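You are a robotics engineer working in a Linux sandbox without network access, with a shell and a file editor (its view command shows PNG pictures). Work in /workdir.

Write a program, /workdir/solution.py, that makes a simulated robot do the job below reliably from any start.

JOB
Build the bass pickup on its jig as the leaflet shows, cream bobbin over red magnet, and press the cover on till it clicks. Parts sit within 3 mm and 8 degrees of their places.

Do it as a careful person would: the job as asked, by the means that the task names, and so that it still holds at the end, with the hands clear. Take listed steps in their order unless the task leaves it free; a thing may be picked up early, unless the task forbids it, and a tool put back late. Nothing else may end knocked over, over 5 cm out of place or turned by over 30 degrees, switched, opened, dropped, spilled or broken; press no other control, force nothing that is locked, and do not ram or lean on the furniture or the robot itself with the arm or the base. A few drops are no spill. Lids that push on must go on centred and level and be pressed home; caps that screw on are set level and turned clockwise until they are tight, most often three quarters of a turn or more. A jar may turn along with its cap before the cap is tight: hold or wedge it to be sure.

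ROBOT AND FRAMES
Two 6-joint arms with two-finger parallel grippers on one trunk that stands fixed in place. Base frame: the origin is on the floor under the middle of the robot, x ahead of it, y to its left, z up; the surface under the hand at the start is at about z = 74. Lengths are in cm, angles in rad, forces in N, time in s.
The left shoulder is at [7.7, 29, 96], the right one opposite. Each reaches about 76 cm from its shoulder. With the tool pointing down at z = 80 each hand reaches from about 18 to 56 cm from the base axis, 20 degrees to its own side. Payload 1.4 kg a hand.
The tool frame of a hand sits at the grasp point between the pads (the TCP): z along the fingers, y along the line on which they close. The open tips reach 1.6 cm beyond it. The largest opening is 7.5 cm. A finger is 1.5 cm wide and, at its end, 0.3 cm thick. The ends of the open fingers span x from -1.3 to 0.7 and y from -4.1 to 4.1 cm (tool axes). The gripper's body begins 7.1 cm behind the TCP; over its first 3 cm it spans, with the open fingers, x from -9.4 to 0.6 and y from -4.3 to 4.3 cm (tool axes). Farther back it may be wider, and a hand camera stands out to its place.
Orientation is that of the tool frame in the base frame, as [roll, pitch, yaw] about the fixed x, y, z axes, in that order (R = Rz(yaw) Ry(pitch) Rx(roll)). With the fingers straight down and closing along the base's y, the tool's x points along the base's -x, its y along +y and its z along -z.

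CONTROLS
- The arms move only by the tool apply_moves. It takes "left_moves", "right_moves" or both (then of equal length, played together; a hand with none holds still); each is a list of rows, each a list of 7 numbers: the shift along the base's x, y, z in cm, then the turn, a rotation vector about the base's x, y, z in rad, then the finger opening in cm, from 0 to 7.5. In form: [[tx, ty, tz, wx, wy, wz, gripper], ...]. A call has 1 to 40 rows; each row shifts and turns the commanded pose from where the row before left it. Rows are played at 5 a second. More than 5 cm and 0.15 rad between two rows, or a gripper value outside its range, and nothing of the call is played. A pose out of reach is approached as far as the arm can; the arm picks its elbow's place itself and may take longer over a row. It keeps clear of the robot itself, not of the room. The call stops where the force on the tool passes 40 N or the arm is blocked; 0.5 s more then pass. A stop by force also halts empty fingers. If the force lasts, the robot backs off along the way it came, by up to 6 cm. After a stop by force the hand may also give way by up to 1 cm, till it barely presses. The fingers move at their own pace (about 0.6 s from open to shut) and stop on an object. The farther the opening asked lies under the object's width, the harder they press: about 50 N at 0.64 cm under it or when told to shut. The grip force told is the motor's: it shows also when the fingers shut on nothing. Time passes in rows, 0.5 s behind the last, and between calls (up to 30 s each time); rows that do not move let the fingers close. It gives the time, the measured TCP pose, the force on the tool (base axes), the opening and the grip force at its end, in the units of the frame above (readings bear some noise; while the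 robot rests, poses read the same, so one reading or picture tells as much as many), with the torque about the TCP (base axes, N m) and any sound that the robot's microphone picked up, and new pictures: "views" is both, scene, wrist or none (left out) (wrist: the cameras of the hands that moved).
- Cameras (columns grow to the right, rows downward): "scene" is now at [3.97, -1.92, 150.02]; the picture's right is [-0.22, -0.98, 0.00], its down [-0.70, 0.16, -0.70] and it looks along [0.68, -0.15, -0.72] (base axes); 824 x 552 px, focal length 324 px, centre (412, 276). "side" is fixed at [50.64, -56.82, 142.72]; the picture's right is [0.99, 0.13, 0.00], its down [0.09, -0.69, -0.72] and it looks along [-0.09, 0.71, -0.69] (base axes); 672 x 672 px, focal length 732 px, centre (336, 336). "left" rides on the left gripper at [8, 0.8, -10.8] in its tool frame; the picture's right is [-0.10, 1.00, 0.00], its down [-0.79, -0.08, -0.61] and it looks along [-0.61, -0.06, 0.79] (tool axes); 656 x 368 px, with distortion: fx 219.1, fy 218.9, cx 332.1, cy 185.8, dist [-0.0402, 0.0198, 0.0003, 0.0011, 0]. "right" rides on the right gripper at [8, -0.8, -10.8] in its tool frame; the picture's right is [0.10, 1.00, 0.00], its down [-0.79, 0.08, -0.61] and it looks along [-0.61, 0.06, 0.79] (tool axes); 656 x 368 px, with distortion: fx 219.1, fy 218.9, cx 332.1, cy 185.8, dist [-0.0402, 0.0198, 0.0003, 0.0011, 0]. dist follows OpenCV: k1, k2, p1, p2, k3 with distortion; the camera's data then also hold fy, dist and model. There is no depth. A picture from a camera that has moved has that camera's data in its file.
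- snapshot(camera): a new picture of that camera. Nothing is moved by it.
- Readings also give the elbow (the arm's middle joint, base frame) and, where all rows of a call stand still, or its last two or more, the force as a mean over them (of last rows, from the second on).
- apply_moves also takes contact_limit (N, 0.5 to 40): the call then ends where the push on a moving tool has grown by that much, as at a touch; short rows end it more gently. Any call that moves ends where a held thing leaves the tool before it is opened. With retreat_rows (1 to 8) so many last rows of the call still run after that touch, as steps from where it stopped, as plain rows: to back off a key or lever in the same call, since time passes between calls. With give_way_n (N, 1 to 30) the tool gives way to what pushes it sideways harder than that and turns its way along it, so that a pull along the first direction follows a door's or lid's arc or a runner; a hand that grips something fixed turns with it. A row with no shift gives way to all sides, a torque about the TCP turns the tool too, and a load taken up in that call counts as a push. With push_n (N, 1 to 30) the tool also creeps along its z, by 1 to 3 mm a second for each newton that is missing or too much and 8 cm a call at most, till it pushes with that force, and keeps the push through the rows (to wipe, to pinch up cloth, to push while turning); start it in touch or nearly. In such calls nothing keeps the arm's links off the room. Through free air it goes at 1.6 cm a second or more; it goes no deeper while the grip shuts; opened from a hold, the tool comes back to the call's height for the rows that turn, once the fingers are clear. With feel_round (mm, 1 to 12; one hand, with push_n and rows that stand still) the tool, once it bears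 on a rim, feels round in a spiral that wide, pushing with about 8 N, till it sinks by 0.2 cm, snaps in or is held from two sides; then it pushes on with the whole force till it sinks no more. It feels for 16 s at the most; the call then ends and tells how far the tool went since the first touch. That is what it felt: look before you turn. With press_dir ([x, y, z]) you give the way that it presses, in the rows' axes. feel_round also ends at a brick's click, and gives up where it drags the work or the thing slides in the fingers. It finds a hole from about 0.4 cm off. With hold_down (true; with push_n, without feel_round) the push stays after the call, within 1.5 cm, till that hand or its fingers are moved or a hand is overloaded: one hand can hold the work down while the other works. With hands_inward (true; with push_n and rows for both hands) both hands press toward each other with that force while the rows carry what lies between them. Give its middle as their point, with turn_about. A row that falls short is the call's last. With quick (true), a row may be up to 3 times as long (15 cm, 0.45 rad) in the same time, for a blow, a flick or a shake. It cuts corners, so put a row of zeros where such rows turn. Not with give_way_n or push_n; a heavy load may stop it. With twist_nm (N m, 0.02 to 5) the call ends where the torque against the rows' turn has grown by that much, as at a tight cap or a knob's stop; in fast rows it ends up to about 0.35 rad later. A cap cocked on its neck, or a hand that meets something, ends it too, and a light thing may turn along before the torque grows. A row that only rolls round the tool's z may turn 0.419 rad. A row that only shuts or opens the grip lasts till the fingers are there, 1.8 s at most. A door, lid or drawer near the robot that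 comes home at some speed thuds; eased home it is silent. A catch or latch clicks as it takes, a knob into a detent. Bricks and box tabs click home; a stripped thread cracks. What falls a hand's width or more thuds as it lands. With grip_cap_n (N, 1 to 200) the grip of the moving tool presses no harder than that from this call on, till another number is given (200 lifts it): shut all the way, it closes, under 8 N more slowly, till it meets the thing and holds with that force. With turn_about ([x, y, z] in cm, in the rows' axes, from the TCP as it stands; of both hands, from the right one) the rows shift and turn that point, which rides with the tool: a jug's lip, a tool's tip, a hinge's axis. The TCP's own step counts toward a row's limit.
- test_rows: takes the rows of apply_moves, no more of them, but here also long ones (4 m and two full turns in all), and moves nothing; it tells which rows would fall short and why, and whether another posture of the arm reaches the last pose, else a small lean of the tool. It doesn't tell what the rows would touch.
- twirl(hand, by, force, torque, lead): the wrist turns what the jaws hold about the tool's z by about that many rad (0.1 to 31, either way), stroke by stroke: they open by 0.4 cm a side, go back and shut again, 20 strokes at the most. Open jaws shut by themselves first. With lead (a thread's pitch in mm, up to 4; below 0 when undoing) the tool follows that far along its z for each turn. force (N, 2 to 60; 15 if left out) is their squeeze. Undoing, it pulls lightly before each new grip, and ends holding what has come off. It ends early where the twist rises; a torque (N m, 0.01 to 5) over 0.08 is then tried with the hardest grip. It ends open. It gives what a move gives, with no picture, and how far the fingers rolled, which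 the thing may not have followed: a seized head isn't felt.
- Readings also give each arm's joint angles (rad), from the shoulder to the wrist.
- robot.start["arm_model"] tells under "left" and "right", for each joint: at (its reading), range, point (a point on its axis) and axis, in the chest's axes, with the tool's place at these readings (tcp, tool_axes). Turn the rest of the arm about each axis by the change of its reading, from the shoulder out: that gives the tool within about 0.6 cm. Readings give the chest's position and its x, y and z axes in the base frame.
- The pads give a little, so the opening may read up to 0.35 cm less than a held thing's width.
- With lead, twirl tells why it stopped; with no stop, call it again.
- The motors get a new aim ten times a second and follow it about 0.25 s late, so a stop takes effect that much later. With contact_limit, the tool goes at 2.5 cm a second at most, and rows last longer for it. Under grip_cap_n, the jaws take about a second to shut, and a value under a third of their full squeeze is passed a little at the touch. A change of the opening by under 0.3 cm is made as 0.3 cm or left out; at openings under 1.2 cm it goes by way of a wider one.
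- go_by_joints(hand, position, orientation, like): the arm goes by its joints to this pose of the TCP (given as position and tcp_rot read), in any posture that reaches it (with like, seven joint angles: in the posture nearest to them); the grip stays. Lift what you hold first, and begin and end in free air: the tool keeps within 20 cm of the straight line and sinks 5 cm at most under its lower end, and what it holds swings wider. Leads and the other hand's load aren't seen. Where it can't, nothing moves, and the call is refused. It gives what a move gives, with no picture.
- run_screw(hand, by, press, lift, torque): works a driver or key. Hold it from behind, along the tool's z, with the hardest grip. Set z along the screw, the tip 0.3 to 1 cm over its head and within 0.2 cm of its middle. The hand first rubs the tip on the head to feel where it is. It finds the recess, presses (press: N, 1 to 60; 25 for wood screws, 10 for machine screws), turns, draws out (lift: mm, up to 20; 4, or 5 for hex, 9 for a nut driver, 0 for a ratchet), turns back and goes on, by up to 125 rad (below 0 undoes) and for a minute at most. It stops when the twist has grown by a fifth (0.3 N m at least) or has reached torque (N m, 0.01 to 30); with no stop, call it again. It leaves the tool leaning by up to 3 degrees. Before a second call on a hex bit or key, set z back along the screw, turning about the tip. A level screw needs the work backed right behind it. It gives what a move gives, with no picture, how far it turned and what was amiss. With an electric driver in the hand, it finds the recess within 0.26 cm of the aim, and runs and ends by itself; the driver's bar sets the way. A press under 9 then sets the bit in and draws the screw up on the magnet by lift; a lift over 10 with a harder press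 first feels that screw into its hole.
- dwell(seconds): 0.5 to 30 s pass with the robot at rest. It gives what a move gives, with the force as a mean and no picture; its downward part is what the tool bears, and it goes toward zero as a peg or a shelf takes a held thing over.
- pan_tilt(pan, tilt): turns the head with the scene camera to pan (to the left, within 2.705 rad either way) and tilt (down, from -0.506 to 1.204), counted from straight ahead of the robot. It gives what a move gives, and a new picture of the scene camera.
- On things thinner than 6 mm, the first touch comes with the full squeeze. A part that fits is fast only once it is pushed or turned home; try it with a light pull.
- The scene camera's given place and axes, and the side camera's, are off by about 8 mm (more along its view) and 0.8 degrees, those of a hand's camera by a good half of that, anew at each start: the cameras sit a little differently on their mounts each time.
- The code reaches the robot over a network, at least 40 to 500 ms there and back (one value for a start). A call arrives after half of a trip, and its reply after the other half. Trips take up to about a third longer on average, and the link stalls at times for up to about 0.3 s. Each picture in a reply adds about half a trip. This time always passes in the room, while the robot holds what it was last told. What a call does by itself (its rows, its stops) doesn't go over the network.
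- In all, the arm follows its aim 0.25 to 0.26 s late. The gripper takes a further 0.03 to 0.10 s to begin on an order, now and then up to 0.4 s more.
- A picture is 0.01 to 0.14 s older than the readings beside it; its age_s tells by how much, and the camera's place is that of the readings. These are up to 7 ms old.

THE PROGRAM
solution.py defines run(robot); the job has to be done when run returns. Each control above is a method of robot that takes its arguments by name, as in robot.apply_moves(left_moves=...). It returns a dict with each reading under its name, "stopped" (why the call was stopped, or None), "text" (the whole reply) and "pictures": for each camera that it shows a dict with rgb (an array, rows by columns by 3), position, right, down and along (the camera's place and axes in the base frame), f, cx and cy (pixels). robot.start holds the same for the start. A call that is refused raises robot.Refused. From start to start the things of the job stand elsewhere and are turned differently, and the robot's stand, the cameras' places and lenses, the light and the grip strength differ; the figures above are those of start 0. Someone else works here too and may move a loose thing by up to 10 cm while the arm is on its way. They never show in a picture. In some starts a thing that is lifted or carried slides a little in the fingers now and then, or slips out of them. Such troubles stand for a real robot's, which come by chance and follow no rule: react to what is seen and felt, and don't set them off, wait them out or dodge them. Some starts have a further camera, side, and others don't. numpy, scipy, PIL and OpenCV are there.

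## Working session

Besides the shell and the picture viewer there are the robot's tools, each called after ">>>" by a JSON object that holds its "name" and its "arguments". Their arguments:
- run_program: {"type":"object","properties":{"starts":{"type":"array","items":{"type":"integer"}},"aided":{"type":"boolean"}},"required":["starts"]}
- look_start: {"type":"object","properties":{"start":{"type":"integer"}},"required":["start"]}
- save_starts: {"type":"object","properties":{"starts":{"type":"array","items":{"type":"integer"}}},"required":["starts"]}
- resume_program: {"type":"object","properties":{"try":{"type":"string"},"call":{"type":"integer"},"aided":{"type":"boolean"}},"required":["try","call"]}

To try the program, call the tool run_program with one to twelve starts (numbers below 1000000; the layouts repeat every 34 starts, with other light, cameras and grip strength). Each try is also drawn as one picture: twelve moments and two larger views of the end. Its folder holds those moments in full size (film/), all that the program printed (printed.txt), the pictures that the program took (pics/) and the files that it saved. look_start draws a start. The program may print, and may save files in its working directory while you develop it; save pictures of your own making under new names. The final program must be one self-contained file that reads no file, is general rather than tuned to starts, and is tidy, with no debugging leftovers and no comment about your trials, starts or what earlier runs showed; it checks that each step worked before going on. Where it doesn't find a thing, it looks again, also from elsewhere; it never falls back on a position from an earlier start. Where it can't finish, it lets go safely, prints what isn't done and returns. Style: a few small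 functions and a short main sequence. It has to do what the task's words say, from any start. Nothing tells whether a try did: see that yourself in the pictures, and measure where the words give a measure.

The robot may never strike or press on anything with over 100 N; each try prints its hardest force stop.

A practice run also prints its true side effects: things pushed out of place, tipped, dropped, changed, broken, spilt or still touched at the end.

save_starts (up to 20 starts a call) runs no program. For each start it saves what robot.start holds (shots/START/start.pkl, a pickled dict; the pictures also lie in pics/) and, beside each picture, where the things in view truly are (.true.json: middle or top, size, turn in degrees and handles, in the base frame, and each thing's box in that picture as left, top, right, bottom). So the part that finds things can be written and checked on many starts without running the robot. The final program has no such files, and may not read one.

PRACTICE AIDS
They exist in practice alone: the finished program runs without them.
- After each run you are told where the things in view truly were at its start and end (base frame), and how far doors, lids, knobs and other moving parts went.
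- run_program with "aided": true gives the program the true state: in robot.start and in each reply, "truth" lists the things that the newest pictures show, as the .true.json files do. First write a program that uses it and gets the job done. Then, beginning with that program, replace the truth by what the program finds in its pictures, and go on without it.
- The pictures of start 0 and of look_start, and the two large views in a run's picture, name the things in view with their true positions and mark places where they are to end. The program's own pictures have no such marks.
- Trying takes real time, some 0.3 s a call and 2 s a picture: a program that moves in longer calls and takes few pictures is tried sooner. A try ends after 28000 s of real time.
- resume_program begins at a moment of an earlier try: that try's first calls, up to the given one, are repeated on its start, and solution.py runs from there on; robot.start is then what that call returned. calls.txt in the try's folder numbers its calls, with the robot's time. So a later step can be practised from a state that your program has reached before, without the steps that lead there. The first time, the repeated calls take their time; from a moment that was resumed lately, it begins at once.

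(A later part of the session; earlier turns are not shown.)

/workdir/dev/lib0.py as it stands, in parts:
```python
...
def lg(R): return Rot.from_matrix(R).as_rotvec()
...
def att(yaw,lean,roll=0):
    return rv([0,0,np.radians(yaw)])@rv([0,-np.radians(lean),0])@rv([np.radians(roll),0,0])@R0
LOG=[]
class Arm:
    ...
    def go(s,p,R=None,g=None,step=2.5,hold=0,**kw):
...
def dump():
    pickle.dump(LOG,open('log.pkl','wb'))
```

```bash
cd /workdir; tail -n 10 runs/007*/printed.txt runs/008*/printed.txt
```

```text
==> runs/007_start1/printed.txt <==
up [  0.    -20.404 -21.349  41.754   0.      0.   ]
up3 mean [ 0.102 -0.073  0.374] sd [0.143 0.091 0.384] q [ -0.1   2.7 -20.2  18.1  -0.7   3.4] [1.8 5.6 5.  3.9 1.1 5.2]
up8 mean [ 0.099 -0.106  0.244] sd [0.094 0.075 0.332] q [  0.9   6.2 -21.   16.   -0.8   3.8] [1.7 6.6 4.9 5.  1.2 4.8]
all1 mean [ 0.24  -0.247  0.54 ] sd [0.103 0.043 0.19 ] q [ 4.1 -9.2 -2.2 -6.   6.1  8.9] [1.3 5.1 6.8 5.4 1.5 1.9]
all3 mean [ 0.221 -0.171  0.393] sd [0.087 0.054 0.166] q [ 3.5 -7.2 -2.1 -6.1  8.6  7.8] [1.5 5.1 7.7 5.3 2.5 2.6]
all8 mean [ 0.24  -0.226  0.328] sd [0.085 0.09  0.088] q [  4.8  -8.3   2.9 -12.5  10.8  11.2] [2.3 3.7 6.  4.2 1.9 1.8]
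ease mean [ 0.109 -0.307  0.289] sd [0.047 0.074 0.102] q [  6.5 -14.4  17.2 -23.9   9.3  10.3] [1.1 3.8 8.2 6.4 2.2 3. ]
dith mean [-0.227 -0.116 -0.639] sd [0.054 0.04  0.093] q [  4.1   4.8  16.6 -19.3   1.7   2.7] [1.4 2.3 3.4 3.2 2.  2.2]
dith2 mean [-0.198 -0.08  -0.505] sd [0.083 0.067 0.169] q [  3.    1.1  18.3 -19.4   1.1   5.7] [0.9 4.  7.5 6.  1.5 2.6]
dith3 mean [-0.211 -0.081 -0.427] sd [0.111 0.059 0.294] q [  3.2  -2.2  22.1 -20.2   1.4   6.4] [1.3 4.  3.7 2.2 0.8 1.9]

==> runs/007_start2/printed.txt <==
up [  0.    -20.362 -21.429  41.791   0.      0.   ]
up3 mean [0.167 0.006 0.427] sd [0.164 0.083 0.373] q [ -0.9   1.2 -18.5  16.1   0.3  -0. ] [2.5 5.3 7.7 6.1 1.1 5.9]
up8 mean [0.226 0.021 0.315] sd [0.125 0.084 0.348] q [ -1.5   6.7 -25.4  19.7   0.    1.8] [1.8 6.4 5.5 4.1 1.2 5.2]
all1 mean [ 0.251 -0.046  0.472] sd [0.123 0.075 0.142] q [ 1.4 -6.5 -6.   1.8  8.   4.7] [1.6 3.1 5.2 3.1 1.6 2.3]
all3 mean [ 0.24  -0.046  0.408] sd [0.06  0.107 0.112] q [ 1.8 -6.4 -4.9 -0.6  8.9  7.1] [1.5 2.8 6.  3.3 2.5 2.4]
all8 mean [ 0.186 -0.085  0.273] sd [0.103 0.087 0.106] q [  3.6  -9.5   6.1 -10.9  11.9  10.4] [2.3 3.7 7.5 6.2 1.9 2. ]
ease mean [ 0.14  -0.223  0.18 ] sd [0.043 0.059 0.073] q [  6.5 -10.2  12.4 -18.9  11.7   9.4] [1.4 2.5 5.  4.5 1.5 2.4]
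dith mean [-0.079 -0.033 -0.444] sd [0.049 0.039 0.092] q [  1.6   4.2  11.5 -16.    1.   -0.1] [1.  2.9 3.8 3.7 1.  1.3]
dith2 mean [-0.084 -0.014 -0.398] sd [0.073 0.039 0.1  ] q [  1.3   0.9  15.7 -17.6   0.2   3.3] [1.3 2.6 5.2 2.7 1.4 0.7]
dith3 mean [-0.049 -0.003 -0.229] sd [0.081 0.068 0.257] q [  0.8  -3.1  15.8 -16.7   1.    4.1] [1.5 5.4 5.2 4.6 1.7 3.7]tail: cannot open 'runs/008*/printed.txt' for reading: No such file or directory
```

```bash
cd /workdir; cat > dev/e5.py <<'E'
def run(robot):
    L,R=Arm(robot,'left'),Arm(robot,'right')
    def both(pl,al,pr,ar):
        d=[np.array(pl)-L.cp,np.array(pr)-R.cp];w=[lg(al@L.cR.T),lg(ar@R.cR.T)]
        n=int(np.ceil(max(max(map(np.linalg.norm,d))/4.5,max(map(np.linalg.norm,w))/.14,1)))
        o=robot.apply_moves(left_moves=[[*map(float,d[0]/n),*map(float,w[0]/n),7.5]]*n,right_moves=[[*map(float,d[1]/n),*map(float,w[1]/n),7.5]]*n)
        L.cp,L.cR,R.cp,R.cR=np.array(pl,float),al,np.array(pr,float),ar
    def v(A,p,a):
        o=A.go(p,a,step=4,hold=1,views='wrist');LOG.append(('pic',A.h,o))
    both([*L.p[:2],102],L.cR,[*R.p[:2],102],R.cR)
    both([24,36,102],att(0,0),[24,-36,102],att(0,0))
    LOG.append(('pic','scene',robot.pan_tilt(pan=0,tilt=1.0)))
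    L.go([36,12,100],att(0,0),step=4)
    v(L,[50,8,92],att(0,5))
    v(L,[53.5,-1,82],att(87,-22))
    v(L,[52,13,82],att(0,15))
    L.go([50,2,90],att(-60,30),step=4)
    v(L,[53.5,-1,81],att(-90,35))
    L.go([44,6,100],att(-30,10),step=4)
    L.go([24,36,102],att(0,0),step=4)
    v(R,[46,-10,88],att(0,5))
    v(R,[54,-16,80],att(10,25))
    v(R,[53.5,-1,81],att(90,35))
    v(R,[44,13,81],att(90,35))
    v(R,[46,-4,90],att(0,5))
    v(R,[53.5,-1,82],att(-87,-22))
    dump()
E
(cat dev/lib0.py; cat dev/e5.py) > solution.py
```

```text
(no output)
```

>>> {"name": "run_program", "arguments": {"starts": [0,3,6,15,16,22,26,28,29,30,31,32]}}

```text
start 0: the program ran to its end; ended at 38 s after 17 calls; force stops 0; side effects: none; picture: runs/008_start0/film.png
truly, at the start (base frame, cm): brass base plate middle [44.0, 14.2, 76.0], turned -90.0 degrees; red bar magnet middle [49.1, 15.8, 74.3], turned -86.0 degrees; cream bobbin middle [41.9, 0.9, 74.6], turned -107.0 degrees; blue bar magnet middle [56.3, 18.0, 74.5], turned -84.0 degrees; black bobbin middle [39.3, -10.3, 74.6], turned -103.0 degrees; pole piece middle [48.6, -14.1, 75.5], turned -90.0 degrees; pole piece middle [48.6, -17.9, 75.5], turned -90.0 degrees; pole piece middle [52.2, -14.1, 75.5], turned -90.0 degrees; pole piece middle [52.2, -17.9, 75.5], turned -90.0 degrees; pole piece middle [55.8, -14.1, 75.5], turned -90.0 degrees; pole piece middle [55.8, -17.9, 75.5], turned -90.0 degrees; pole piece middle [59.4, -14.1, 75.5], turned -90.0 degrees; pole piece middle [59.4, -17.9, 75.5], turned -90.0 degrees; bass pickup cover middle [63.1, 11.3, 75.0], turned -88.0 degrees; thumb nut middle [42.1, 27.9, 89.7], turned -90.0 degrees; rectifier valve middle [42.1, 32.0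, 82.6], turned -90.0 degrees
truly, at the end (base frame, cm): brass base plate middle [44.0, 14.2, 76.0], turned -90.0 degrees; red bar magnet middle [49.1, 15.8, 74.3], turned -86.0 degrees; cream bobbin middle [41.9, 0.9, 74.6], turned -107.0 degrees; blue bar magnet middle [56.3, 18.0, 74.5], turned -84.0 degrees; black bobbin middle [39.3, -10.3, 74.6], turned -103.0 degrees; pole piece middle [48.6, -14.1, 75.5], turned -90.0 degrees; pole piece middle [48.6, -17.9, 75.5], turned -90.0 degrees; pole piece middle [52.2, -14.1, 75.5], turned -90.0 degrees; pole piece middle [52.2, -17.9, 75.5], turned -90.0 degrees; pole piece middle [55.8, -14.1, 75.5], turned -90.0 degrees; pole piece middle [55.8, -17.9, 75.5], turned -90.0 degrees; pole piece middle [59.4, -14.1, 75.5], turned -90.0 degrees; pole piece middle [59.4, -17.9, 75.5], turned -90.0 degrees; bass pickup cover middle [63.1, 11.3, 75.0], turned -88.0 degrees; thumb nut middle [42.1, 27.9, 89.7], turned -90.0 degrees; valve cage middle [42.1, 38.0, 86.0], turned -90.0 degrees
left t 6.0 to [ 36.  12. 100.] err [-0.34  0.39 -0.06] [-0.492  0.001 -0.32 ] F [-3.4, 2.4, -2.1] open 7.49 0.1 None
left t 7.3 to [50.  8. 92.] err [-4.39  1.03  2.23] [-0.323  2.077  0.184] F [4.5, -2.1, 1.1] open 7.49 0.1 None
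left t 10.9 to [53.5 -1.  82. ] err [-3.96  1.69  0.9 ] [-0.004  1.095 -0.147] F [2.0, -0.8, -0.2] open 7.49 0.0 None
left t 14.5 to [52. 13. 82.] err [-4.04  0.82  1.7 ] [-0.596  2.279  0.175] F [3.0, -0.9, 0.5] open 7.49 0.0 None
left t 16.9 to [50.  2. 90.] err [-3.94  1.38  1.19] [1.64  1.348 0.711] F [-2.4, 1.8, -2.0] open 7.49 0.1 None
left t 18.7 to [53.5 -1.  81. ] err [-3.97  1.04  2.44] [ 1.31  -0.408  0.175] F [-3.5, 1.3, -0.6] open 7.49 0.0 None
left t 21.3 to [ 44.   6. 100.] err [-3.79  1.14  0.99] [ 0.014  1.757 -1.289] F [-0.6, 1.0, -2.5] open 7.49 0.1 None
left t 23.6 to [ 24.  36. 102.] err [ 0.05 -3.55  1.37] [-0.117 -2.003 -5.362] F [1.4, -1.2, 0.9] open 7.49 0.1 None
right t 26.4 to [ 46. -10.  88.] err [ 0.15 -0.48  0.82] [ 0.833 -0.499  0.225] F [-1.1, -0.5, -0.4] open 7.49 0.0 None
right t 28.0 to [ 54. -16.  80.] err [-0.07 -0.18 -0.11] [-0.256  0.382 -0.484] F [3.1, 0.9, -0.2] open 7.49 0.1 None
right t 31.2 to [53.5 -1.  81. ] err [ 0.1  -0.27  0.52] [-0.223 -0.497 -0.645] F [-5.7, -2.9, 0.0] open 7.49 0.1 None
right t 33.0 to [44. 13. 81.] err [-0.22  0.03 -0.17] [-0.222  0.921  0.745] F [-2.2, -0.4, 0.3] open 7.49 0.1 None
right t 36.5 to [46. -4. 90.] err [-0.09  0.49  0.28] [ 0.776 -0.094  0.79 ] F [-4.2, -3.1, -0.7] open 7.49 0.0 None
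right t 38.4 to [53.5 -1.  82. ] err [-5.1  -1.86  5.65] [-13.687 -15.051  55.089] F [-1.2, 0.7, 0.3] open 7.49 0.1 None

start 3: the program ran to its end; ended at 38 s after 17 calls; force stops 0; side effects: none; picture: runs/008_start3/film.png
truly, at the start (base frame, cm): brass base plate middle [44.0, 14.2, 76.0], turned -90.0 degrees; red bar magnet middle [50.4, 14.6, 75.2], turned -86.0 degrees; cream bobbin middle [41.0, 0.3, 74.6], turned -102.0 degrees; blue bar magnet middle [56.4, 13.8, 74.6], turned -90.0 degrees; black bobbin middle [38.6, -11.0, 74.6], turned -70.0 degrees; pole piece middle [48.6, -14.1, 75.5], turned -90.0 degrees; pole piece middle [48.6, -17.9, 75.5], turned -90.0 degrees; pole piece middle [52.2, -14.1, 75.5], turned -90.0 degrees; pole piece middle [52.2, -17.9, 75.5], turned -90.0 degrees; pole piece middle [55.8, -14.1, 75.5], turned -81.0 degrees; pole piece middle [55.8, -17.9, 75.5], turned -90.0 degrees; pole piece middle [59.4, -14.1, 75.5], turned -90.0 degrees; pole piece middle [59.4, -17.9, 75.5], turned -90.0 degrees; bass pickup cover middle [61.6, 15.2, 75.0], turned -83.0 degrees; thumb nut middle [42.1, 48.1, 89.7], turned -90.0 degrees; valve cage middle [42.1, 38.0, 86.0], turned -90.0 degrees
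truly, at the end (base frame, cm): brass base plate middle [44.0, 14.2, 76.0], turned -90.0 degrees; red bar magnet middle [50.4, 14.6, 75.2], turned -86.0 degrees; cream bobbin middle [41.0, 0.3, 74.6], turned -102.0 degrees; blue bar magnet middle [56.4, 13.8, 74.6], turned -90.0 degrees; black bobbin middle [38.6, -11.0, 74.6], turned -70.0 degrees; pole piece middle [48.6, -14.1, 75.5], turned -90.0 degrees; pole piece middle [48.6, -17.9, 75.5], turned -90.0 degrees; pole piece middle [52.2, -14.1, 75.5], turned -90.0 degrees; pole piece middle [52.2, -17.9, 75.5], turned -90.0 degrees; pole piece middle [55.8, -14.1, 75.5], turned -81.0 degrees; pole piece middle [55.8, -17.9, 75.5], turned -90.0 degrees; pole piece middle [59.4, -14.1, 75.5], turned -90.0 degrees; pole piece middle [59.4, -17.9, 75.5], turned -90.0 degrees; bass pickup cover middle [61.6, 15.2, 75.0], turned -83.0 degrees; thumb nut middle [42.1, 27.9, 89.7], turned -90.0 degrees; valve cage middle [42.1, 38.0, 86.0], turned -90.0 degrees
left t 5.7 to [ 36.  12. 100.] err [-0.07 -0.09  0.35] [-0.836 -0.286 -0.093] F [-3.0, 2.6, -2.5] open 7.51 0.0 None
left t 7.0 to [50.  8. 92.] err [-3.8   0.57  2.76] [-1.742 -0.906  0.154] F [-4.6, 1.9, -2.0] open 7.51 0.0 None
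left t 10.7 to [53.5 -1.  82. ] err [-4.54  1.71  1.38] [-0.479  0.747 -0.229] F [4.1, -0.5, -0.4] open 7.51 0.1 None
left t 14.3 to [52. 13. 82.] err [-4.92  1.03  1.66] [-0.093  2.681  0.184] F [3.1, -1.3, 0.0] open 7.51 0.0 None
left t 16.8 to [50.  2. 90.] err [-4.57  1.71  1.32] [2.03  1.7   0.887] F [-1.5, 1.9, -1.9] open 7.51 0.1 None
left t 18.6 to [53.5 -1.  81. ] err [-4.57  1.11  2.85] [ 1.309 -0.646  0.165] F [-2.9, 1.7, -0.3] open 7.51 0.0 None
left t 21.2 to [ 44.   6. 100.] err [-3.87  0.84  2.29] [-1.51  -0.6   -1.675] F [-4.0, 2.3, -1.9] open 7.51 0.0 None
left t 23.6 to [ 24.  36. 102.] err [-0.11 -4.72  1.3 ] [-0.59  -1.455 -7.603] F [1.5, 0.6, -0.4] open 7.51 0.1 None
right t 26.4 to [ 46. -10.  88.] err [ 0.14 -0.15  0.42] [ 0.777 -0.498  0.392] F [-2.9, -0.7, -0.5] open 7.51 0.0 None
right t 28.0 to [ 54. -16.  80.] err [-0.24  0.13 -0.22] [-0.053  0.476  0.018] F [0.7, 1.3, -0.5] open 7.51 0.1 None
right t 31.2 to [53.5 -1.  81. ] err [ 0.38 -0.25  0.55] [-0.108 -0.591 -0.711] F [-2.9, -1.6, 0.8] open 7.51 0.1 None
right t 33.1 to [44. 13. 81.] err [-0.23 -0.14  0.28] [0.008 1.013 0.641] F [-1.1, -2.1, -0.6] open 7.51 0.1 None
right t 36.7 to [46. -4. 90.] err [0.19 0.58 0.49] [ 1.179 -1.011  0.606] F [1.1, 1.2, 0.9] open 7.51 0.0 None
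right t 38.4 to [53.5 -1.  82. ] err [-5.52 -2.18  6.3 ] [-15.258 -16.647  61.261] F [0.4, 0.8, 1.4] open 7.51 0.0 None

start 6: the program ran to its end; ended at 40 s after 17 calls; force stops 0; side effects: none; picture: runs/008_start6/film.png
truly, at the start (base frame, cm): brass base plate middle [44.0, 14.2, 76.0], turned -90.0 degrees; red bar magnet middle [48.3, 13.1, 74.3], turned -86.0 degrees; cream bobbin middle [41.0, 2.4, 74.6], turned -78.0 degrees; blue bar magnet middle [57.2, 12.4, 74.3], turned -92.0 degrees; black bobbin middle [37.2, -9.6, 74.6], turned -76.0 degrees; pole piece middle [48.6, -14.1, 75.5], turned -90.0 degrees; pole piece middle [48.6, -17.9, 75.5], turned -90.0 degrees; pole piece middle [52.2, -14.1, 75.5], turned -90.0 degrees; pole piece middle [52.2, -17.9, 75.5], turned -90.0 degrees; pole piece middle [55.8, -14.1, 75.5], turned -90.0 degrees; pole piece middle [55.8, -17.9, 75.5], turned -90.0 degrees; pole piece middle [59.4, -14.1, 75.5], turned -90.0 degrees; pole piece middle [59.4, -17.9, 75.5], turned -90.0 degrees; bass pickup cover middle [62.3, 15.9, 75.0], turned -88.0 degrees; thumb nut middle [42.1, 27.9, 89.7], turned -90.0 degrees; flannel middle [35.5, -53.4, 76.0], its own corners [[32.0, -41.4, 74.2], [35.3, -52.5, 74.1], [46.6, -61.9, 75.8], [30.9, -51.8, 74.2]], 24% lying open
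truly, at the end (base frame, cm): brass base plate middle [44.0, 14.2, 76.0], turned -90.0 degrees; red bar magnet middle [48.3, 13.1, 74.3], turned -86.0 degrees; cream bobbin middle [41.0, 2.4, 74.6], turned -78.0 degrees; blue bar magnet middle [57.2, 12.4, 74.3], turned -92.0 degrees; black bobbin middle [37.2, -9.6, 74.6], turned -76.0 degrees; pole piece middle [48.6, -14.1, 75.5], turned -90.0 degrees; pole piece middle [48.6, -17.9, 75.5], turned -90.0 degrees; pole piece middle [52.2, -14.1, 75.5], turned -90.0 degrees; pole piece middle [52.2, -17.9, 75.5], turned -90.0 degrees; pole piece middle [55.8, -14.1, 75.5], turned -90.0 degrees; pole piece middle [55.8, -17.9, 75.5], turned -90.0 degrees; pole piece middle [59.4, -14.1, 75.5], turned -90.0 degrees; pole piece middle [59.4, -17.9, 75.5], turned -90.0 degrees; bass pickup cover middle [62.3, 15.9, 75.0], turned -88.0 degrees; thumb nut middle [42.1, 27.9, 89.7], turned -90.0 degrees; valve cage middle [42.1, 38.0, 86.0], turned -90.0 degrees
left t 6.3 to [ 36.  12. 100.] err [-0.1   0.18  0.13] [-0.607 -0.17  -0.321] F [-4.0, 1.7, -2.2] open 7.49 0.0 None
left t 7.7 to [50.  8. 92.] err [-4.05  0.99  2.43] [-0.891  0.702  0.019] F [-3.8, 2.0, -2.7] open 7.49 0.1 None
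left t 11.5 to [53.5 -1.  82. ] err [-4.01  1.38  1.16] [-0.137  0.73  -0.112] F [1.6, -1.0, 0.0] open 7.49 0.1 None
left t 15.2 to [52. 13. 82.] err [-4.2   0.92  1.44] [-0.422  2.166 -0.128] F [2.3, -1.4, 0.2] open 7.49 0.0 None
left t 17.7 to [50.  2. 90.] err [-3.88  1.56  1.04] [1.539 1.52  0.6  ] F [-0.1, -0.3, -1.7] open 7.49 0.0 None
left t 19.5 to [53.5 -1.  81. ] err [-3.76  1.01  2.51] [ 1.079 -0.597  0.133] F [-3.0, 2.0, 0.4] open 7.49 0.1 None
left t 22.2 to [ 44.   6. 100.] err [-3.56  1.    1.68] [-0.926  0.052 -1.466] F [-0.4, 0.2, -0.9] open 7.49 0.0 None
left t 24.7 to [ 24.  36. 102.] err [-0.38 -3.25  1.18] [-0.506 -1.468 -5.482] F [1.0, 0.1, 0.7] open 7.49 0.0 None
right t 27.5 to [ 46. -10.  88.] err [-0.14 -0.2   0.19] [0.605 0.016 0.259] F [-2.7, -1.0, -0.8] open 7.49 0.2 None
right t 29.2 to [ 54. -16.  80.] err [0.08 0.08 0.3 ] [-0.197  0.043 -0.198] F [0.5, 0.7, -0.6] open 7.49 0.0 None
right t 32.5 to [53.5 -1.  81. ] err [ 0.21 -0.48  0.31] [-0.281 -0.497 -0.874] F [-4.2, -1.3, 1.1] open 7.49 0.0 None
right t 34.4 to [44. 13. 81.] err [-0.49 -0.21 -0.26] [-0.163  0.921  0.459] F [-0.8, -0.2, 0.8] open 7.49 0.1 None
right t 38.1 to [46. -4. 90.] err [-0.38  0.29 -0.02] [0.49  0.075 0.535] F [-4.6, -2.8, -1.6] open 7.49 0.1 None
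right t 39.6 to [53.5 -1.  82. ] err [-6.87 -2.7   4.83] [-16.281 -14.068  68.088] F [1.6, 1.3, 0.8] open 7.49 0.1 None

start 15: the program ran to its end; ended at 41 s after 17 calls; force stops 0; side effects: none; picture: runs/008_start15/film.png
truly, at the start (base frame, cm): brass base plate middle [44.0, 14.2, 76.0], turned -90.0 degrees; red bar magnet middle [50.4, 18.0, 75.0], turned -98.0 degrees; cream bobbin middle [45.3, 1.1, 74.6], turned -95.0 degrees; blue bar magnet middle [55.1, 14.2, 75.2], turned -90.0 degrees; black bobbin middle [35.0, 1.4, 74.6], turned -58.0 degrees; pole piece middle [48.6, -14.1, 75.5], turned -90.0 degrees; pole piece middle [48.6, -17.9, 75.5], turned -90.0 degrees; pole piece middle [52.2, -14.1, 75.5], turned -90.0 degrees; pole piece middle [52.2, -17.9, 75.5], turned -90.0 degrees; pole piece middle [55.8, -14.1, 75.5], turned -90.0 degrees; pole piece middle [55.8, -17.9, 75.5], turned -90.0 degrees; pole piece middle [59.4, -14.1, 75.5], turned -90.0 degrees; pole piece middle [59.4, -17.9, 75.5], turned -90.0 degrees; bass pickup cover middle [64.5, 5.4, 75.0], turned -76.0 degrees; thumb nut middle [42.1, 27.9, 89.7], turned -90.0 degrees; rectifier valve middle [42.1, 32.0, 82.6], turned -90.0 degrees
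truly, at the end (base frame, cm): brass base plate middle [44.0, 14.2, 76.0], turned -90.0 degrees; red bar magnet middle [50.4, 18.0, 75.0], turned -98.0 degrees; cream bobbin middle [45.3, 1.1, 74.6], turned -95.0 degrees; blue bar magnet middle [55.1, 14.2, 75.2], turned -90.0 degrees; black bobbin middle [35.0, 1.4, 74.6], turned -58.0 degrees; pole piece middle [48.6, -14.1, 75.5], turned -90.0 degrees; pole piece middle [48.6, -17.9, 75.5], turned -90.0 degrees; pole piece middle [52.2, -14.1, 75.5], turned -90.0 degrees; pole piece middle [52.2, -17.9, 75.5], turned -90.0 degrees; pole piece middle [55.8, -14.1, 75.5], turned -90.0 degrees; pole piece middle [55.8, -17.9, 75.5], turned -90.0 degrees; pole piece middle [59.4, -14.1, 75.5], turned -90.0 degrees; pole piece middle [59.4, -17.9, 75.5], turned -90.0 degrees; bass pickup cover middle [64.5, 5.4, 75.0], turned -76.0 degrees; thumb nut middle [42.1, 27.9, 89.7], turned -90.0 degrees; valve cage middle [42.1, 38.0, 86.0], turned -90.0 degrees
left t 6.6 to [ 36.  12. 100.] err [-0.04  0.38 -0.2 ] [-0.723 -0.399 -0.323] F [-3.6, 2.2, -3.0] open 7.49 0.1 None
left t 8.1 to [50.  8. 92.] err [-2.77  0.3   1.94] [-1.966 -1.995  0.113] F [-6.0, 3.2, -3.0] open 7.49 0.0 None
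left t 11.8 to [53.5 -1.  82. ] err [-3.97  1.56  1.02] [-0.366  0.74   0.001] F [3.6, -0.2, 0.0] open 7.49 0.1 None
left t 15.6 to [52. 13. 82.] err [-4.12  0.86  1.5 ] [-0.087  2.395 -0.113] F [4.1, -1.5, 0.0] open 7.49 0.1 None
left t 18.2 to [50.  2. 90.] err [-3.69  1.62  0.99] [1.518 1.331 0.568] F [-0.4, 1.6, -1.9] open 7.49 0.1 None
left t 20.1 to [53.5 -1.  81. ] err [-3.95  1.03  2.53] [ 1.194 -0.739  0.287] F [-2.7, 1.2, -0.1] open 7.49 0.0 None
left t 22.9 to [ 44.   6. 100.] err [-3.38  0.86  1.68] [-1.141 -0.419 -1.631] F [-3.1, 1.4, -2.4] open 7.49 0.0 None
left t 25.3 to [ 24.  36. 102.] err [-0.75 -2.7   1.03] [-0.378 -1.303 -5.022] F [1.3, -0.5, 1.7] open 7.49 0.1 None
right t 28.2 to [ 46. -10.  88.] err [ 0.02 -0.53  0.48] [ 0.605 -0.5    0.147] F [-3.2, -1.9, -0.8] open 7.49 0.1 None
right t 30.0 to [ 54. -16.  80.] err [0.48 0.25 0.83] [ 0.164 -0.766 -0.268] F [0.0, 1.2, 1.1] open 7.49 0.1 None
right t 33.4 to [53.5 -1.  81. ] err [ 0.23 -0.23  0.42] [-0.165 -0.685 -0.662] F [-4.1, -2.6, 1.0] open 7.49 0.1 None
right t 35.4 to [44. 13. 81.] err [-0.25 -0.42 -0.55] [-0.678  1.066  0.553] F [-0.9, -0.7, -0.3] open 7.49 0.0 None
right t 39.1 to [46. -4. 90.] err [-0.1   0.33  0.29] [ 0.72  -0.383  0.558] F [-2.3, 0.2, -0.7] open 7.49 0.1 None
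right t 41.1 to [53.5 -1.  82. ] err [-4.87 -1.9   5.98] [-13.803 -15.864  55.178] F [-1.1, -1.4, 0.2] open 7.49 0.0 None

start 16: the program ran to its end; ended at 42 s after 17 calls; force stops 0; side effects: none; picture: runs/008_start16/film.png
truly, at the start (base frame, cm): brass base plate middle [44.0, 14.2, 76.0], turned -90.0 degrees; red bar magnet middle [50.9, 14.2, 75.2], turned -90.0 degrees; cream bobbin middle [43.4, 2.0, 74.6], turned -68.0 degrees; blue bar magnet middle [55.8, 15.2, 75.1], turned -74.0 degrees; black bobbin middle [39.9, -10.0, 74.6], turned -69.0 degrees; pole piece middle [48.6, -14.1, 75.5], turned -95.0 degrees; pole piece middle [48.6, -17.9, 75.5], turned -90.0 degrees; pole piece middle [52.2, -14.1, 75.5], turned -90.0 degrees; pole piece middle [52.2, -17.9, 75.5], turned -90.0 degrees; pole piece middle [55.8, -14.1, 75.5], turned -90.0 degrees; pole piece middle [55.8, -17.9, 75.5], turned -90.0 degrees; pole piece middle [59.4, -14.1, 75.5], turned -90.0 degrees; pole piece middle [59.4, -17.9, 75.5], turned -90.0 degrees; bass pickup cover middle [61.6, 12.7, 75.0], turned -89.0 degrees; thumb nut middle [42.1, 27.9, 89.7], turned -90.0 degrees; rectifier valve middle [42.1, 32.0, 82.6], turned -90.0 degrees
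truly, at the end (base frame, cm): brass base plate middle [44.0, 14.2, 76.0], turned -90.0 degrees; red bar magnet middle [50.9, 14.2, 75.2], turned -90.0 degrees; cream bobbin middle [43.4, 2.0, 74.6], turned -68.0 degrees; blue bar magnet middle [55.8, 15.2, 75.1], turned -74.0 degrees; black bobbin middle [39.9, -10.0, 74.6], turned -69.0 degrees; pole piece middle [48.6, -14.1, 75.5], turned -95.0 degrees; pole piece middle [48.6, -17.9, 75.5], turned -90.0 degrees; pole piece middle [52.2, -14.1, 75.5], turned -90.0 degrees; pole piece middle [52.2, -17.9, 75.5], turned -90.0 degrees; pole piece middle [55.8, -14.1, 75.5], turned -90.0 degrees; pole piece middle [55.8, -17.9, 75.5], turned -90.0 degrees; pole piece middle [59.4, -14.1, 75.5], turned -90.0 degrees; pole piece middle [59.4, -17.9, 75.5], turned -90.0 degrees; bass pickup cover middle [61.6, 12.7, 75.0], turned -89.0 degrees; thumb nut middle [42.1, 27.9, 89.7], turned -90.0 degrees; valve cage middle [42.1, 38.0, 86.0], turned -90.0 degrees
left t 6.7 to [ 36.  12. 100.] err [ 0.04 -0.01  0.12] [-0.722 -0.802 -0.096] F [-2.8, 2.0, -2.3] open 7.51 0.1 None
left t 8.3 to [50.  8. 92.] err [-2.87  0.04  2.62] [-2.869 -3.202  0.045] F [-6.1, 3.2, -2.4] open 7.51 0.0 None
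left t 12.2 to [53.5 -1.  82. ] err [-4.72  1.82  1.53] [-0.356  0.952 -0.085] F [1.6, -0.1, 0.1] open 7.51 0.1 None
left t 16.0 to [52. 13. 82.] err [-5.01  1.19  1.91] [-0.263  2.623  0.258] F [2.4, -1.2, 0.2] open 7.51 0.0 None
left t 18.8 to [50.  2. 90.] err [-4.61  1.75  1.72] [1.963 1.363 0.795] F [0.8, -0.9, 0.6] open 7.51 0.0 None
left t 20.7 to [53.5 -1.  81. ] err [-4.65  1.25  3.17] [ 1.309 -0.646  0.222] F [-3.0, 2.3, 0.4] open 7.51 0.0 None
left t 23.6 to [ 44.   6. 100.] err [-3.45  0.57  2.56] [-2.717 -2.08  -1.864] F [1.7, -0.8, 1.2] open 7.51 0.1 None
left t 26.1 to [ 24.  36. 102.] err [ 0.32 -5.12  1.44] [-0.503 -1.805 -7.889] F [2.4, -0.3, 1.6] open 7.51 0.1 None
right t 29.0 to [ 46. -10.  88.] err [ 0.15 -0.06  0.45] [ 0.777 -0.728  0.279] F [-2.7, -2.3, -0.3] open 7.51 0.1 None
right t 31.0 to [ 54. -16.  80.] err [-0.2   0.13 -0.27] [-0.43   0.758 -0.13 ] F [1.6, 0.4, -0.6] open 7.51 0.1 None
right t 34.5 to [53.5 -1.  81. ] err [ 0.31 -0.33  0.57] [ 0.008 -0.732 -0.524] F [-4.1, -1.2, 0.2] open 7.51 0.0 None
right t 36.6 to [44. 13. 81.] err [-0.59 -0.39 -0.58] [-0.675  1.397  0.552] F [-2.0, -1.4, -0.3] open 7.51 0.0 None
right t 40.5 to [46. -4. 90.] err [0.06 0.45 0.25] [ 1.178 -0.608  0.773] F [1.4, 0.9, 0.1] open 7.51 0.0 None
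right t 42.2 to [53.5 -1.  82. ] err [-5.85 -2.25  6.47] [-16.583 -18.406  67.299] F [-1.5, -1.1, 1.0] open 7.51 0.0 None

start 22: the program ran to its end; ended at 39 s after 17 calls; force stops 0; side effects: none; picture: runs/008_start22/film.png
truly, at the start (base frame, cm): brass base plate middle [44.0, 14.2, 76.0], turned -90.0 degrees; red bar magnet middle [42.4, 2.2, 74.3], turned -97.0 degrees; cream bobbin middle [37.8, -0.6, 74.6], turned -104.0 degrees; blue bar magnet middle [54.8, 13.9, 75.2], turned -92.0 degrees; black bobbin middle [42.8, -16.3, 74.6], turned -84.0 degrees; pole piece middle [48.6, -14.1, 75.5], turned -90.0 degrees; pole piece middle [48.6, -17.9, 75.5], turned -90.0 degrees; pole piece middle [52.2, -14.1, 75.5], turned -90.0 degrees; pole piece middle [52.2, -17.9, 75.5], turned -90.0 degrees; pole piece middle [55.8, -14.1, 75.5], turned -90.0 degrees; pole piece middle [55.8, -17.9, 75.5], turned -90.0 degrees; pole piece middle [59.4, -14.1, 75.5], turned -90.0 degrees; pole piece middle [59.4, -17.9, 75.5], turned -90.0 degrees; bass pickup cover middle [60.8, 19.2, 75.0], turned -101.0 degrees; flannel middle [35.5, -53.4, 76.0], its own corners [[32.0, -41.4, 74.2], [35.3, -52.5, 74.1], [46.6, -61.9, 75.8], [30.9, -51.8, 74.2]], 24% lying open; thumb nut middle [42.1, 27.9, 89.7], turned -90.0 degrees
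truly, at the end (base frame, cm): brass base plate middle [44.0, 14.2, 76.0], turned -90.0 degrees; red bar magnet middle [42.4, 2.2, 74.3], turned -97.0 degrees; cream bobbin middle [37.8, -0.6, 74.6], turned -104.0 degrees; blue bar magnet middle [54.8, 13.9, 75.2], turned -92.0 degrees; black bobbin middle [42.8, -16.3, 74.6], turned -84.0 degrees; pole piece middle [48.6, -14.1, 75.5], turned -90.0 degrees; pole piece middle [48.6, -17.9, 75.5], turned -90.0 degrees; pole piece middle [52.2, -14.1, 75.5], turned -90.0 degrees; pole piece middle [52.2, -17.9, 75.5], turned -90.0 degrees; pole piece middle [55.8, -14.1, 75.5], turned -90.0 degrees; pole piece middle [55.8, -17.9, 75.5], turned -90.0 degrees; pole piece middle [59.4, -14.1, 75.5], turned -90.0 degrees; pole piece middle [59.4, -17.9, 75.5], turned -90.0 degrees; bass pickup cover middle [60.8, 19.2, 75.0], turned -101.0 degrees; thumb nut middle [42.1, 27.9, 89.7], turned -90.0 degrees; valve cage middle [42.1, 38.0, 86.0], turned -90.0 degrees
left t 6.4 to [ 36.  12. 100.] err [-0.01  0.05  0.15] [-0.666 -0.513 -0.495] F [-3.6, 4.2, -2.7] open 7.5 0.1 None
left t 7.7 to [50.  8. 92.] err [-3.9   0.58  2.22] [-1.12   0.585  0.228] F [-6.9, 2.2, -2.5] open 7.5 0.0 None
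left t 11.3 to [53.5 -1.  82. ] err [-3.63  1.54  0.99] [-0.189  0.838 -0.041] F [2.9, -1.3, 0.1] open 7.5 0.0 None
left t 15.0 to [52. 13. 82.] err [-3.97  0.77  1.33] [-0.316  2.394  0.129] F [2.2, -1.4, -0.8] open 7.5 0.0 None
left t 17.4 to [50.  2. 90.] err [-3.77  1.55  0.96] [1.739 1.406 0.711] F [-1.5, 0.4, -1.2] open 7.5 0.0 None
left t 19.1 to [53.5 -1.  81. ] err [-3.6   1.    2.47] [ 1.081 -0.311  0.225] F [-3.7, 3.0, 0.1] open 7.5 0.0 None
left t 21.8 to [ 44.   6. 100.] err [-3.41  1.01  1.61] [-0.955  0.336 -1.609] F [2.3, -1.1, 1.1] open 7.5 0.1 None
left t 24.4 to [ 24.  36. 102.] err [-1.05 -1.76  1.05] [-0.361 -1.192 -3.876] F [-0.1, 0.4, 0.2] open 7.5 0.0 None
right t 27.1 to [ 46. -10.  88.] err [-0.05 -0.12  0.35] [ 0.719 -0.213  0.27 ] F [1.2, 0.6, 0.8] open 7.5 0.1 None
right t 28.7 to [ 54. -16.  80.] err [0.2  0.08 0.27] [-0.046 -0.221 -0.436] F [1.4, -0.3, 0.1] open 7.5 0.0 None
right t 31.9 to [53.5 -1.  81. ] err [ 0.14 -0.23  0.47] [-0.224 -0.638 -0.858] F [-4.6, -1.3, 0.4] open 7.5 0.0 None
right t 33.8 to [44. 13. 81.] err [-0.46 -0.37 -0.36] [-0.565  0.97   0.603] F [-1.6, -1.3, -0.4] open 7.5 0.2 None
right t 37.4 to [46. -4. 90.] err [0.23 0.49 0.79] [ 1.181 -1.182  0.722] F [1.2, 0.4, 0.3] open 7.5 0.1 None
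right t 38.8 to [53.5 -1.  82. ] err [-6.25 -2.67  6.39] [-16.669 -16.827  67.709] F [1.8, 0.9, -0.9] open 7.5 0.0 None

start 26: the program ran to its end; ended at 46 s after 17 calls; force stops 0; side effects: none; picture: runs/008_start26/film.png
truly, at the start (base frame, cm): brass base plate middle [44.0, 14.2, 76.0], turned -90.0 degrees; red bar magnet middle [49.4, 14.2, 74.6], turned -90.0 degrees; cream bobbin middle [43.4, 2.5, 74.6], turned -82.0 degrees; blue bar magnet middle [55.7, 14.3, 75.2], turned -78.0 degrees; black bobbin middle [37.6, -12.1, 74.6], turned -109.0 degrees; pole piece middle [48.6, -14.1, 75.5], turned -90.0 degrees; pole piece middle [48.6, -17.9, 75.5], turned -90.0 degrees; pole piece middle [52.2, -14.1, 75.5], turned -90.0 degrees; pole piece middle [52.2, -17.9, 75.5], turned -90.0 degrees; pole piece middle [55.8, -14.1, 75.5], turned -90.0 degrees; pole piece middle [55.8, -17.9, 75.5], turned -90.0 degrees; pole piece middle [59.4, -14.1, 75.5], turned -90.0 degrees; pole piece middle [59.4, -17.9, 75.5], turned -90.0 degrees; bass pickup cover middle [61.5, 13.6, 75.0], turned -86.0 degrees; thumb nut middle [42.1, 27.9, 89.7], turned -90.0 degrees; flannel middle [35.5, -53.4, 76.0], its own corners [[31.9, -41.4, 74.2], [35.3, -52.5, 74.1], [46.6, -61.9, 75.8], [30.9, -51.9, 74.2]], 24% lying open
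truly, at the end (base frame, cm): brass base plate middle [44.0, 14.2, 76.0], turned -90.0 degrees; red bar magnet middle [49.4, 14.2, 74.6], turned -90.0 degrees; cream bobbin middle [43.4, 2.5, 74.6], turned -82.0 degrees; blue bar magnet middle [55.7, 14.3, 75.2], turned -78.0 degrees; black bobbin middle [37.6, -12.1, 74.6], turned -109.0 degrees; pole piece middle [48.6, -14.1, 75.5], turned -90.0 degrees; pole piece middle [48.6, -17.9, 75.5], turned -90.0 degrees; pole piece middle [52.2, -14.1, 75.5], turned -90.0 degrees; pole piece middle [52.2, -17.9, 75.5], turned -90.0 degrees; pole piece middle [55.8, -14.1, 75.5], turned -90.0 degrees; pole piece middle [55.8, -17.9, 75.5], turned -90.0 degrees; pole piece middle [59.4, -14.1, 75.5], turned -90.0 degrees; pole piece middle [59.4, -17.9, 75.5], turned -90.0 degrees; bass pickup cover middle [61.5, 13.6, 75.0], turned -86.0 degrees; thumb nut middle [42.1, 27.9, 89.7], turned -90.0 degrees; valve cage middle [42.1, 38.0, 86.0], turned -90.0 degrees
left t 7.4 to [ 36.  12. 100.] err [-0.2   0.07  0.11] [-0.607 -0.287  0.09 ] F [-3.3, 2.5, -1.6] open 7.5 0.0 None
left t 9.1 to [50.  8. 92.] err [-3.92  0.64  2.66] [-1.006  0.471  0.237] F [-2.6, 1.9, -0.6] open 7.5 0.1 None
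left t 13.2 to [53.5 -1.  82. ] err [-4.1   1.58  0.99] [0.042 0.934 0.319] F [2.7, -1.1, 0.3] open 7.5 0.1 None
left t 17.4 to [52. 13. 82.] err [-4.35  0.89  1.25] [-0.202  2.395  0.042] F [1.4, -1.8, 0.2] open 7.5 0.0 None
left t 20.2 to [50.  2. 90.] err [-3.92  1.43  0.97] [1.669 1.186 0.622] F [-2.1, 1.4, -1.6] open 7.5 0.0 None
left t 22.3 to [53.5 -1.  81. ] err [-3.99  1.02  2.48] [ 1.192 -0.696 -0.146] F [-2.9, 0.6, -0.3] open 7.5 0.0 None
left t 25.4 to [ 44.   6. 100.] err [-3.92  1.22  1.19] [-0.072  1.07  -0.272] F [1.1, 0.0, 0.1] open 7.5 0.1 None
left t 28.1 to [ 24.  36. 102.] err [ 0.68 -4.81  1.29] [-0.107 -1.602 -5.993] F [1.8, 0.3, 2.1] open 7.5 0.0 None
right t 31.2 to [ 46. -10.  88.] err [-0.03  0.05  0.22] [ 1.006 -0.612  0.471] F [-2.7, -2.1, -1.1] open 7.5 0.1 None
right t 33.3 to [ 54. -16.  80.] err [-0.13  0.08 -0.31] [-0.276  0.495 -0.369] F [1.8, 0.8, 0.0] open 7.5 0.1 None
right t 37.0 to [53.5 -1.  81. ] err [ 0.35 -0.25  0.54] [ 0.006 -0.826 -0.762] F [-3.4, -1.9, 0.9] open 7.5 0.0 None
right t 39.3 to [44. 13. 81.] err [-0.13 -0.12  0.13] [0.122 0.403 0.5  ] F [0.5, -0.8, 0.5] open 7.5 0.0 None
right t 43.4 to [46. -4. 90.] err [-0.13  0.39  0.25] [ 0.722 -0.496  0.788] F [-4.7, -2.7, -1.9] open 7.5 0.1 None
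right t 45.3 to [53.5 -1.  82. ] err [-5.55 -2.01  6.5 ] [-16.937 -19.525  67.132] F [0.1, 0.3, 0.0] open 7.5 0.1 None

start 28: the program ran to its end; ended at 40 s after 17 calls; force stops 0; side effects: none; picture: runs/008_start28/film.png
truly, at the start (base frame, cm): brass base plate middle [44.0, 14.2, 76.0], turned -90.0 degrees; red bar magnet middle [49.1, 13.9, 74.6], turned -87.0 degrees; cream bobbin middle [38.3, 1.6, 74.6], turned -102.0 degrees; blue bar magnet middle [56.1, 18.3, 74.6], turned -63.0 degrees; black bobbin middle [42.4, -10.0, 74.6], turned -96.0 degrees; pole piece middle [48.6, -14.1, 75.5], turned -90.0 degrees; pole piece middle [48.6, -17.9, 75.5], turned -90.0 degrees; pole piece middle [52.2, -14.1, 75.5], turned -90.0 degrees; pole piece middle [52.2, -17.9, 75.5], turned -90.0 degrees; pole piece middle [55.8, -14.1, 75.5], turned -90.0 degrees; pole piece middle [55.8, -17.9, 75.5], turned -90.0 degrees; pole piece middle [59.4, -14.1, 75.5], turned -90.0 degrees; pole piece middle [59.4, -17.9, 75.5], turned -90.0 degrees; bass pickup cover middle [62.0, 13.8, 75.0], turned -90.0 degrees; thumb nut middle [42.1, 27.9, 89.7], turned -90.0 degrees; rectifier valve middle [42.1, 32.0, 82.6], turned -90.0 degrees
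truly, at the end (base frame, cm): brass base plate middle [44.0, 14.2, 76.0], turned -90.0 degrees; red bar magnet middle [49.1, 13.9, 74.6], turned -87.0 degrees; cream bobbin middle [38.3, 1.6, 74.6], turned -102.0 degrees; blue bar magnet middle [56.1, 18.3, 74.6], turned -63.0 degrees; black bobbin middle [42.4, -10.0, 74.6], turned -96.0 degrees; pole piece middle [48.6, -14.1, 75.5], turned -90.0 degrees; pole piece middle [48.6, -17.9, 75.5], turned -90.0 degrees; pole piece middle [52.2, -14.1, 75.5], turned -90.0 degrees; pole piece middle [52.2, -17.9, 75.5], turned -90.0 degrees; pole piece middle [55.8, -14.1, 75.5], turned -90.0 degrees; pole piece middle [55.8, -17.9, 75.5], turned -90.0 degrees; pole piece middle [59.4, -14.1, 75.5], turned -90.0 degrees; pole piece middle [59.4, -17.9, 75.5], turned -90.0 degrees; bass pickup cover middle [62.0, 13.8, 75.0], turned -90.0 degrees; thumb nut middle [42.1, 27.9, 89.7], turned -90.0 degrees; valve cage middle [42.1, 38.0, 86.0], turned -90.0 degrees
left t 6.2 to [ 36.  12. 100.] err [0.05 0.13 0.09] [-0.837 -0.398 -0.381] F [-4.5, 2.4, -1.8] open 7.5 0.1 None
left t 7.6 to [50.  8. 92.] err [-3.91  0.75  2.44] [-1.177  0.414  0.165] F [-4.8, 2.3, -1.9] open 7.5 0.0 None
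left t 11.3 to [53.5 -1.  82. ] err [-3.97  1.59  1.23] [-0.137  0.729  0.003] F [2.7, 0.7, -0.5] open 7.5 0.0 None
left t 15.0 to [52. 13. 82.] err [-4.11  0.98  1.37] [-0.205  2.681  0.157] F [1.7, -1.1, -0.5] open 7.5 0.0 None
left t 17.5 to [50.  2. 90.] err [-3.83  1.56  1.12] [1.685 1.496 0.885] F [-2.4, 1.2, -2.0] open 7.5 0.1 None
left t 19.4 to [53.5 -1.  81. ] err [-3.73  1.16  2.63] [ 1.079 -0.881  0.328] F [-2.3, 1.0, -1.1] open 7.5 0.1 None
left t 22.1 to [ 44.   6. 100.] err [-3.57  1.04  1.69] [-0.644  0.417 -1.452] F [-4.7, 2.1, -2.2] open 7.5 0.0 None
left t 24.6 to [ 24.  36. 102.] err [-0.43 -3.57  1.11] [-0.572 -1.578 -5.713] F [1.6, -0.7, 1.7] open 7.5 0.1 None
right t 27.4 to [ 46. -10.  88.] err [-0.06  0.    0.36] [ 0.891 -0.499  0.288] F [-3.1, -1.7, -0.6] open 7.5 0.0 None
right t 29.1 to [ 54. -16.  80.] err [-0.21  0.32 -0.28] [-0.001  0.485 -0.13 ] F [2.5, 1.4, -0.1] open 7.5 0.0 None
right t 32.4 to [53.5 -1.  81. ] err [ 0.33 -0.39  0.56] [ 0.178 -0.638 -0.746] F [-3.2, -0.5, -0.6] open 7.5 0.0 None
right t 34.3 to [44. 13. 81.] err [-0.19 -0.17 -0.17] [-0.223  0.497  0.622] F [-1.3, -1.6, -0.2] open 7.5 0.0 None
right t 38.0 to [46. -4. 90.] err [-0.19  0.26 -0.16] [0.605 0.018 0.66 ] F [0.4, 0.4, 0.6] open 7.5 0.1 None
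right t 40.0 to [53.5 -1.  82. ] err [-5.76 -2.27  5.43] [-14.941 -15.53   61.324] F [-3.1, -1.9, -0.3] open 7.5 0.1 None

start 29: the program ran to its end; ended at 40 s after 17 calls; force stops 0; side effects: none; picture: runs/008_start29/film.png
truly, at the start (base frame, cm): brass base plate middle [44.0, 14.2, 76.0], turned -90.0 degrees; red bar magnet middle [49.1, 15.7, 74.3], turned -84.0 degrees; cream bobbin middle [38.2, -2.4, 74.6], turned -100.0 degrees; blue bar magnet middle [57.6, 14.2, 74.3], turned -88.0 degrees; black bobbin middle [39.4, -13.3, 74.6], turned -82.0 degrees; pole piece middle [48.6, -14.1, 75.5], turned -90.0 degrees; pole piece middle [48.6, -17.9, 75.5], turned -90.0 degrees; pole piece middle [52.2, -14.1, 75.5], turned -90.0 degrees; pole piece middle [52.2, -17.9, 75.5], turned -90.0 degrees; pole piece middle [55.8, -14.1, 75.5], turned -90.0 degrees; pole piece middle [55.8, -17.9, 75.5], turned -90.0 degrees; pole piece middle [59.4, -14.1, 75.5], turned -90.0 degrees; pole piece middle [59.4, -17.9, 75.5], turned -90.0 degrees; bass pickup cover middle [61.8, 12.0, 75.0], turned -103.0 degrees; thumb nut middle [42.1, 27.9, 89.7], turned -90.0 degrees; rectifier valve middle [42.1, 32.0, 82.6], turned -90.0 degrees
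truly, at the end (base frame, cm): brass base plate middle [44.0, 14.2, 76.0], turned -90.0 degrees; red bar magnet middle [49.1, 15.7, 74.3], turned -84.0 degrees; cream bobbin middle [38.2, -2.4, 74.6], turned -100.0 degrees; blue bar magnet middle [57.6, 14.2, 74.3], turned -88.0 degrees; black bobbin middle [39.4, -13.3, 74.6], turned -82.0 degrees; pole piece middle [48.6, -14.1, 75.5], turned -90.0 degrees; pole piece middle [48.6, -17.9, 75.5], turned -90.0 degrees; pole piece middle [52.2, -14.1, 75.5], turned -90.0 degrees; pole piece middle [52.2, -17.9, 75.5], turned -90.0 degrees; pole piece middle [55.8, -14.1, 75.5], turned -90.0 degrees; pole piece middle [55.8, -17.9, 75.5], turned -90.0 degrees; pole piece middle [59.4, -14.1, 75.5], turned -90.0 degrees; pole piece middle [59.4, -17.9, 75.5], turned -90.0 degrees; bass pickup cover middle [61.8, 12.0, 75.0], turned -103.0 degrees; thumb nut middle [42.1, 27.9, 89.7], turned -90.0 degrees; valve cage middle [42.1, 38.0, 86.0], turned -90.0 degrees
left t 6.2 to [ 36.  12. 100.] err [-0.1   0.21  0.23] [ 0.024 -0.802  0.091] F [-3.7, 1.9, -1.8] open 7.5 0.0 None
left t 7.8 to [50.  8. 92.] err [-3.01  0.21  1.92] [-1.967 -1.709  0.118] F [-6.1, 3.8, -2.4] open 7.5 0.0 None
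left t 11.5 to [53.5 -1.  82. ] err [-3.83  1.6   1.06] [ 0.155  0.822 -0.21 ] F [4.5, -1.7, -0.5] open 7.5 0.1 None
left t 15.2 to [52. 13. 82.] err [-4.24  0.81  1.42] [-0.091  2.509  0.07 ] F [2.1, -0.6, 0.1] open 7.5 0.1 None
left t 17.7 to [50.  2. 90.] err [-3.89  1.65  0.93] [1.835 1.582 0.771] F [-1.0, 1.5, -1.5] open 7.5 0.1 None
left t 19.6 to [53.5 -1.  81. ] err [-3.71  1.05  2.73] [ 0.963 -0.74   0.002] F [-4.2, 1.1, 0.1] open 7.5 0.1 None
left t 22.3 to [ 44.   6. 100.] err [-3.43  0.97  1.64] [-1.246 -0.158 -1.499] F [-1.7, 1.8, -2.2] open 7.5 0.1 None
left t 24.7 to [ 24.  36. 102.] err [-0.18 -3.34  1.19] [-0.324 -1.189 -5.823] F [2.0, -0.5, 2.1] open 7.5 0.1 None
right t 27.6 to [ 46. -10.  88.] err [-0.13  0.15  0.26] [ 0.605 -0.213  0.26 ] F [-5.3, -1.5, -0.1] open 7.5 0.1 None
right t 29.3 to [ 54. -16.  80.] err [0.1  0.06 0.28] [-0.045 -0.221 -0.264] F [2.5, 0.8, -0.3] open 7.5 0.0 None
right t 32.6 to [53.5 -1.  81. ] err [ 0.21 -0.31  0.5 ] [-0.225 -0.638 -1.087] F [-3.6, -1.8, -0.6] open 7.5 0.1 None
right t 34.5 to [44. 13. 81.] err [-0.18 -0.21  0.05] [0.122 0.403 0.386] F [0.0, -0.8, -0.2] open 7.5 0.1 None
right t 38.2 to [46. -4. 90.] err [-0.16  0.28 -0.11] [0.204 0.589 0.337] F [3.2, 1.8, 0.4] open 7.5 0.0 None
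right t 40.0 to [53.5 -1.  82. ] err [-6.25 -2.48  5.75] [-16.578 -16.543  67.519] F [2.7, 2.1, 0.1] open 7.5 0.0 None

start 30: the program ran to its end; ended at 40 s after 17 calls; force stops 0; side effects: none; picture: runs/008_start30/film.png
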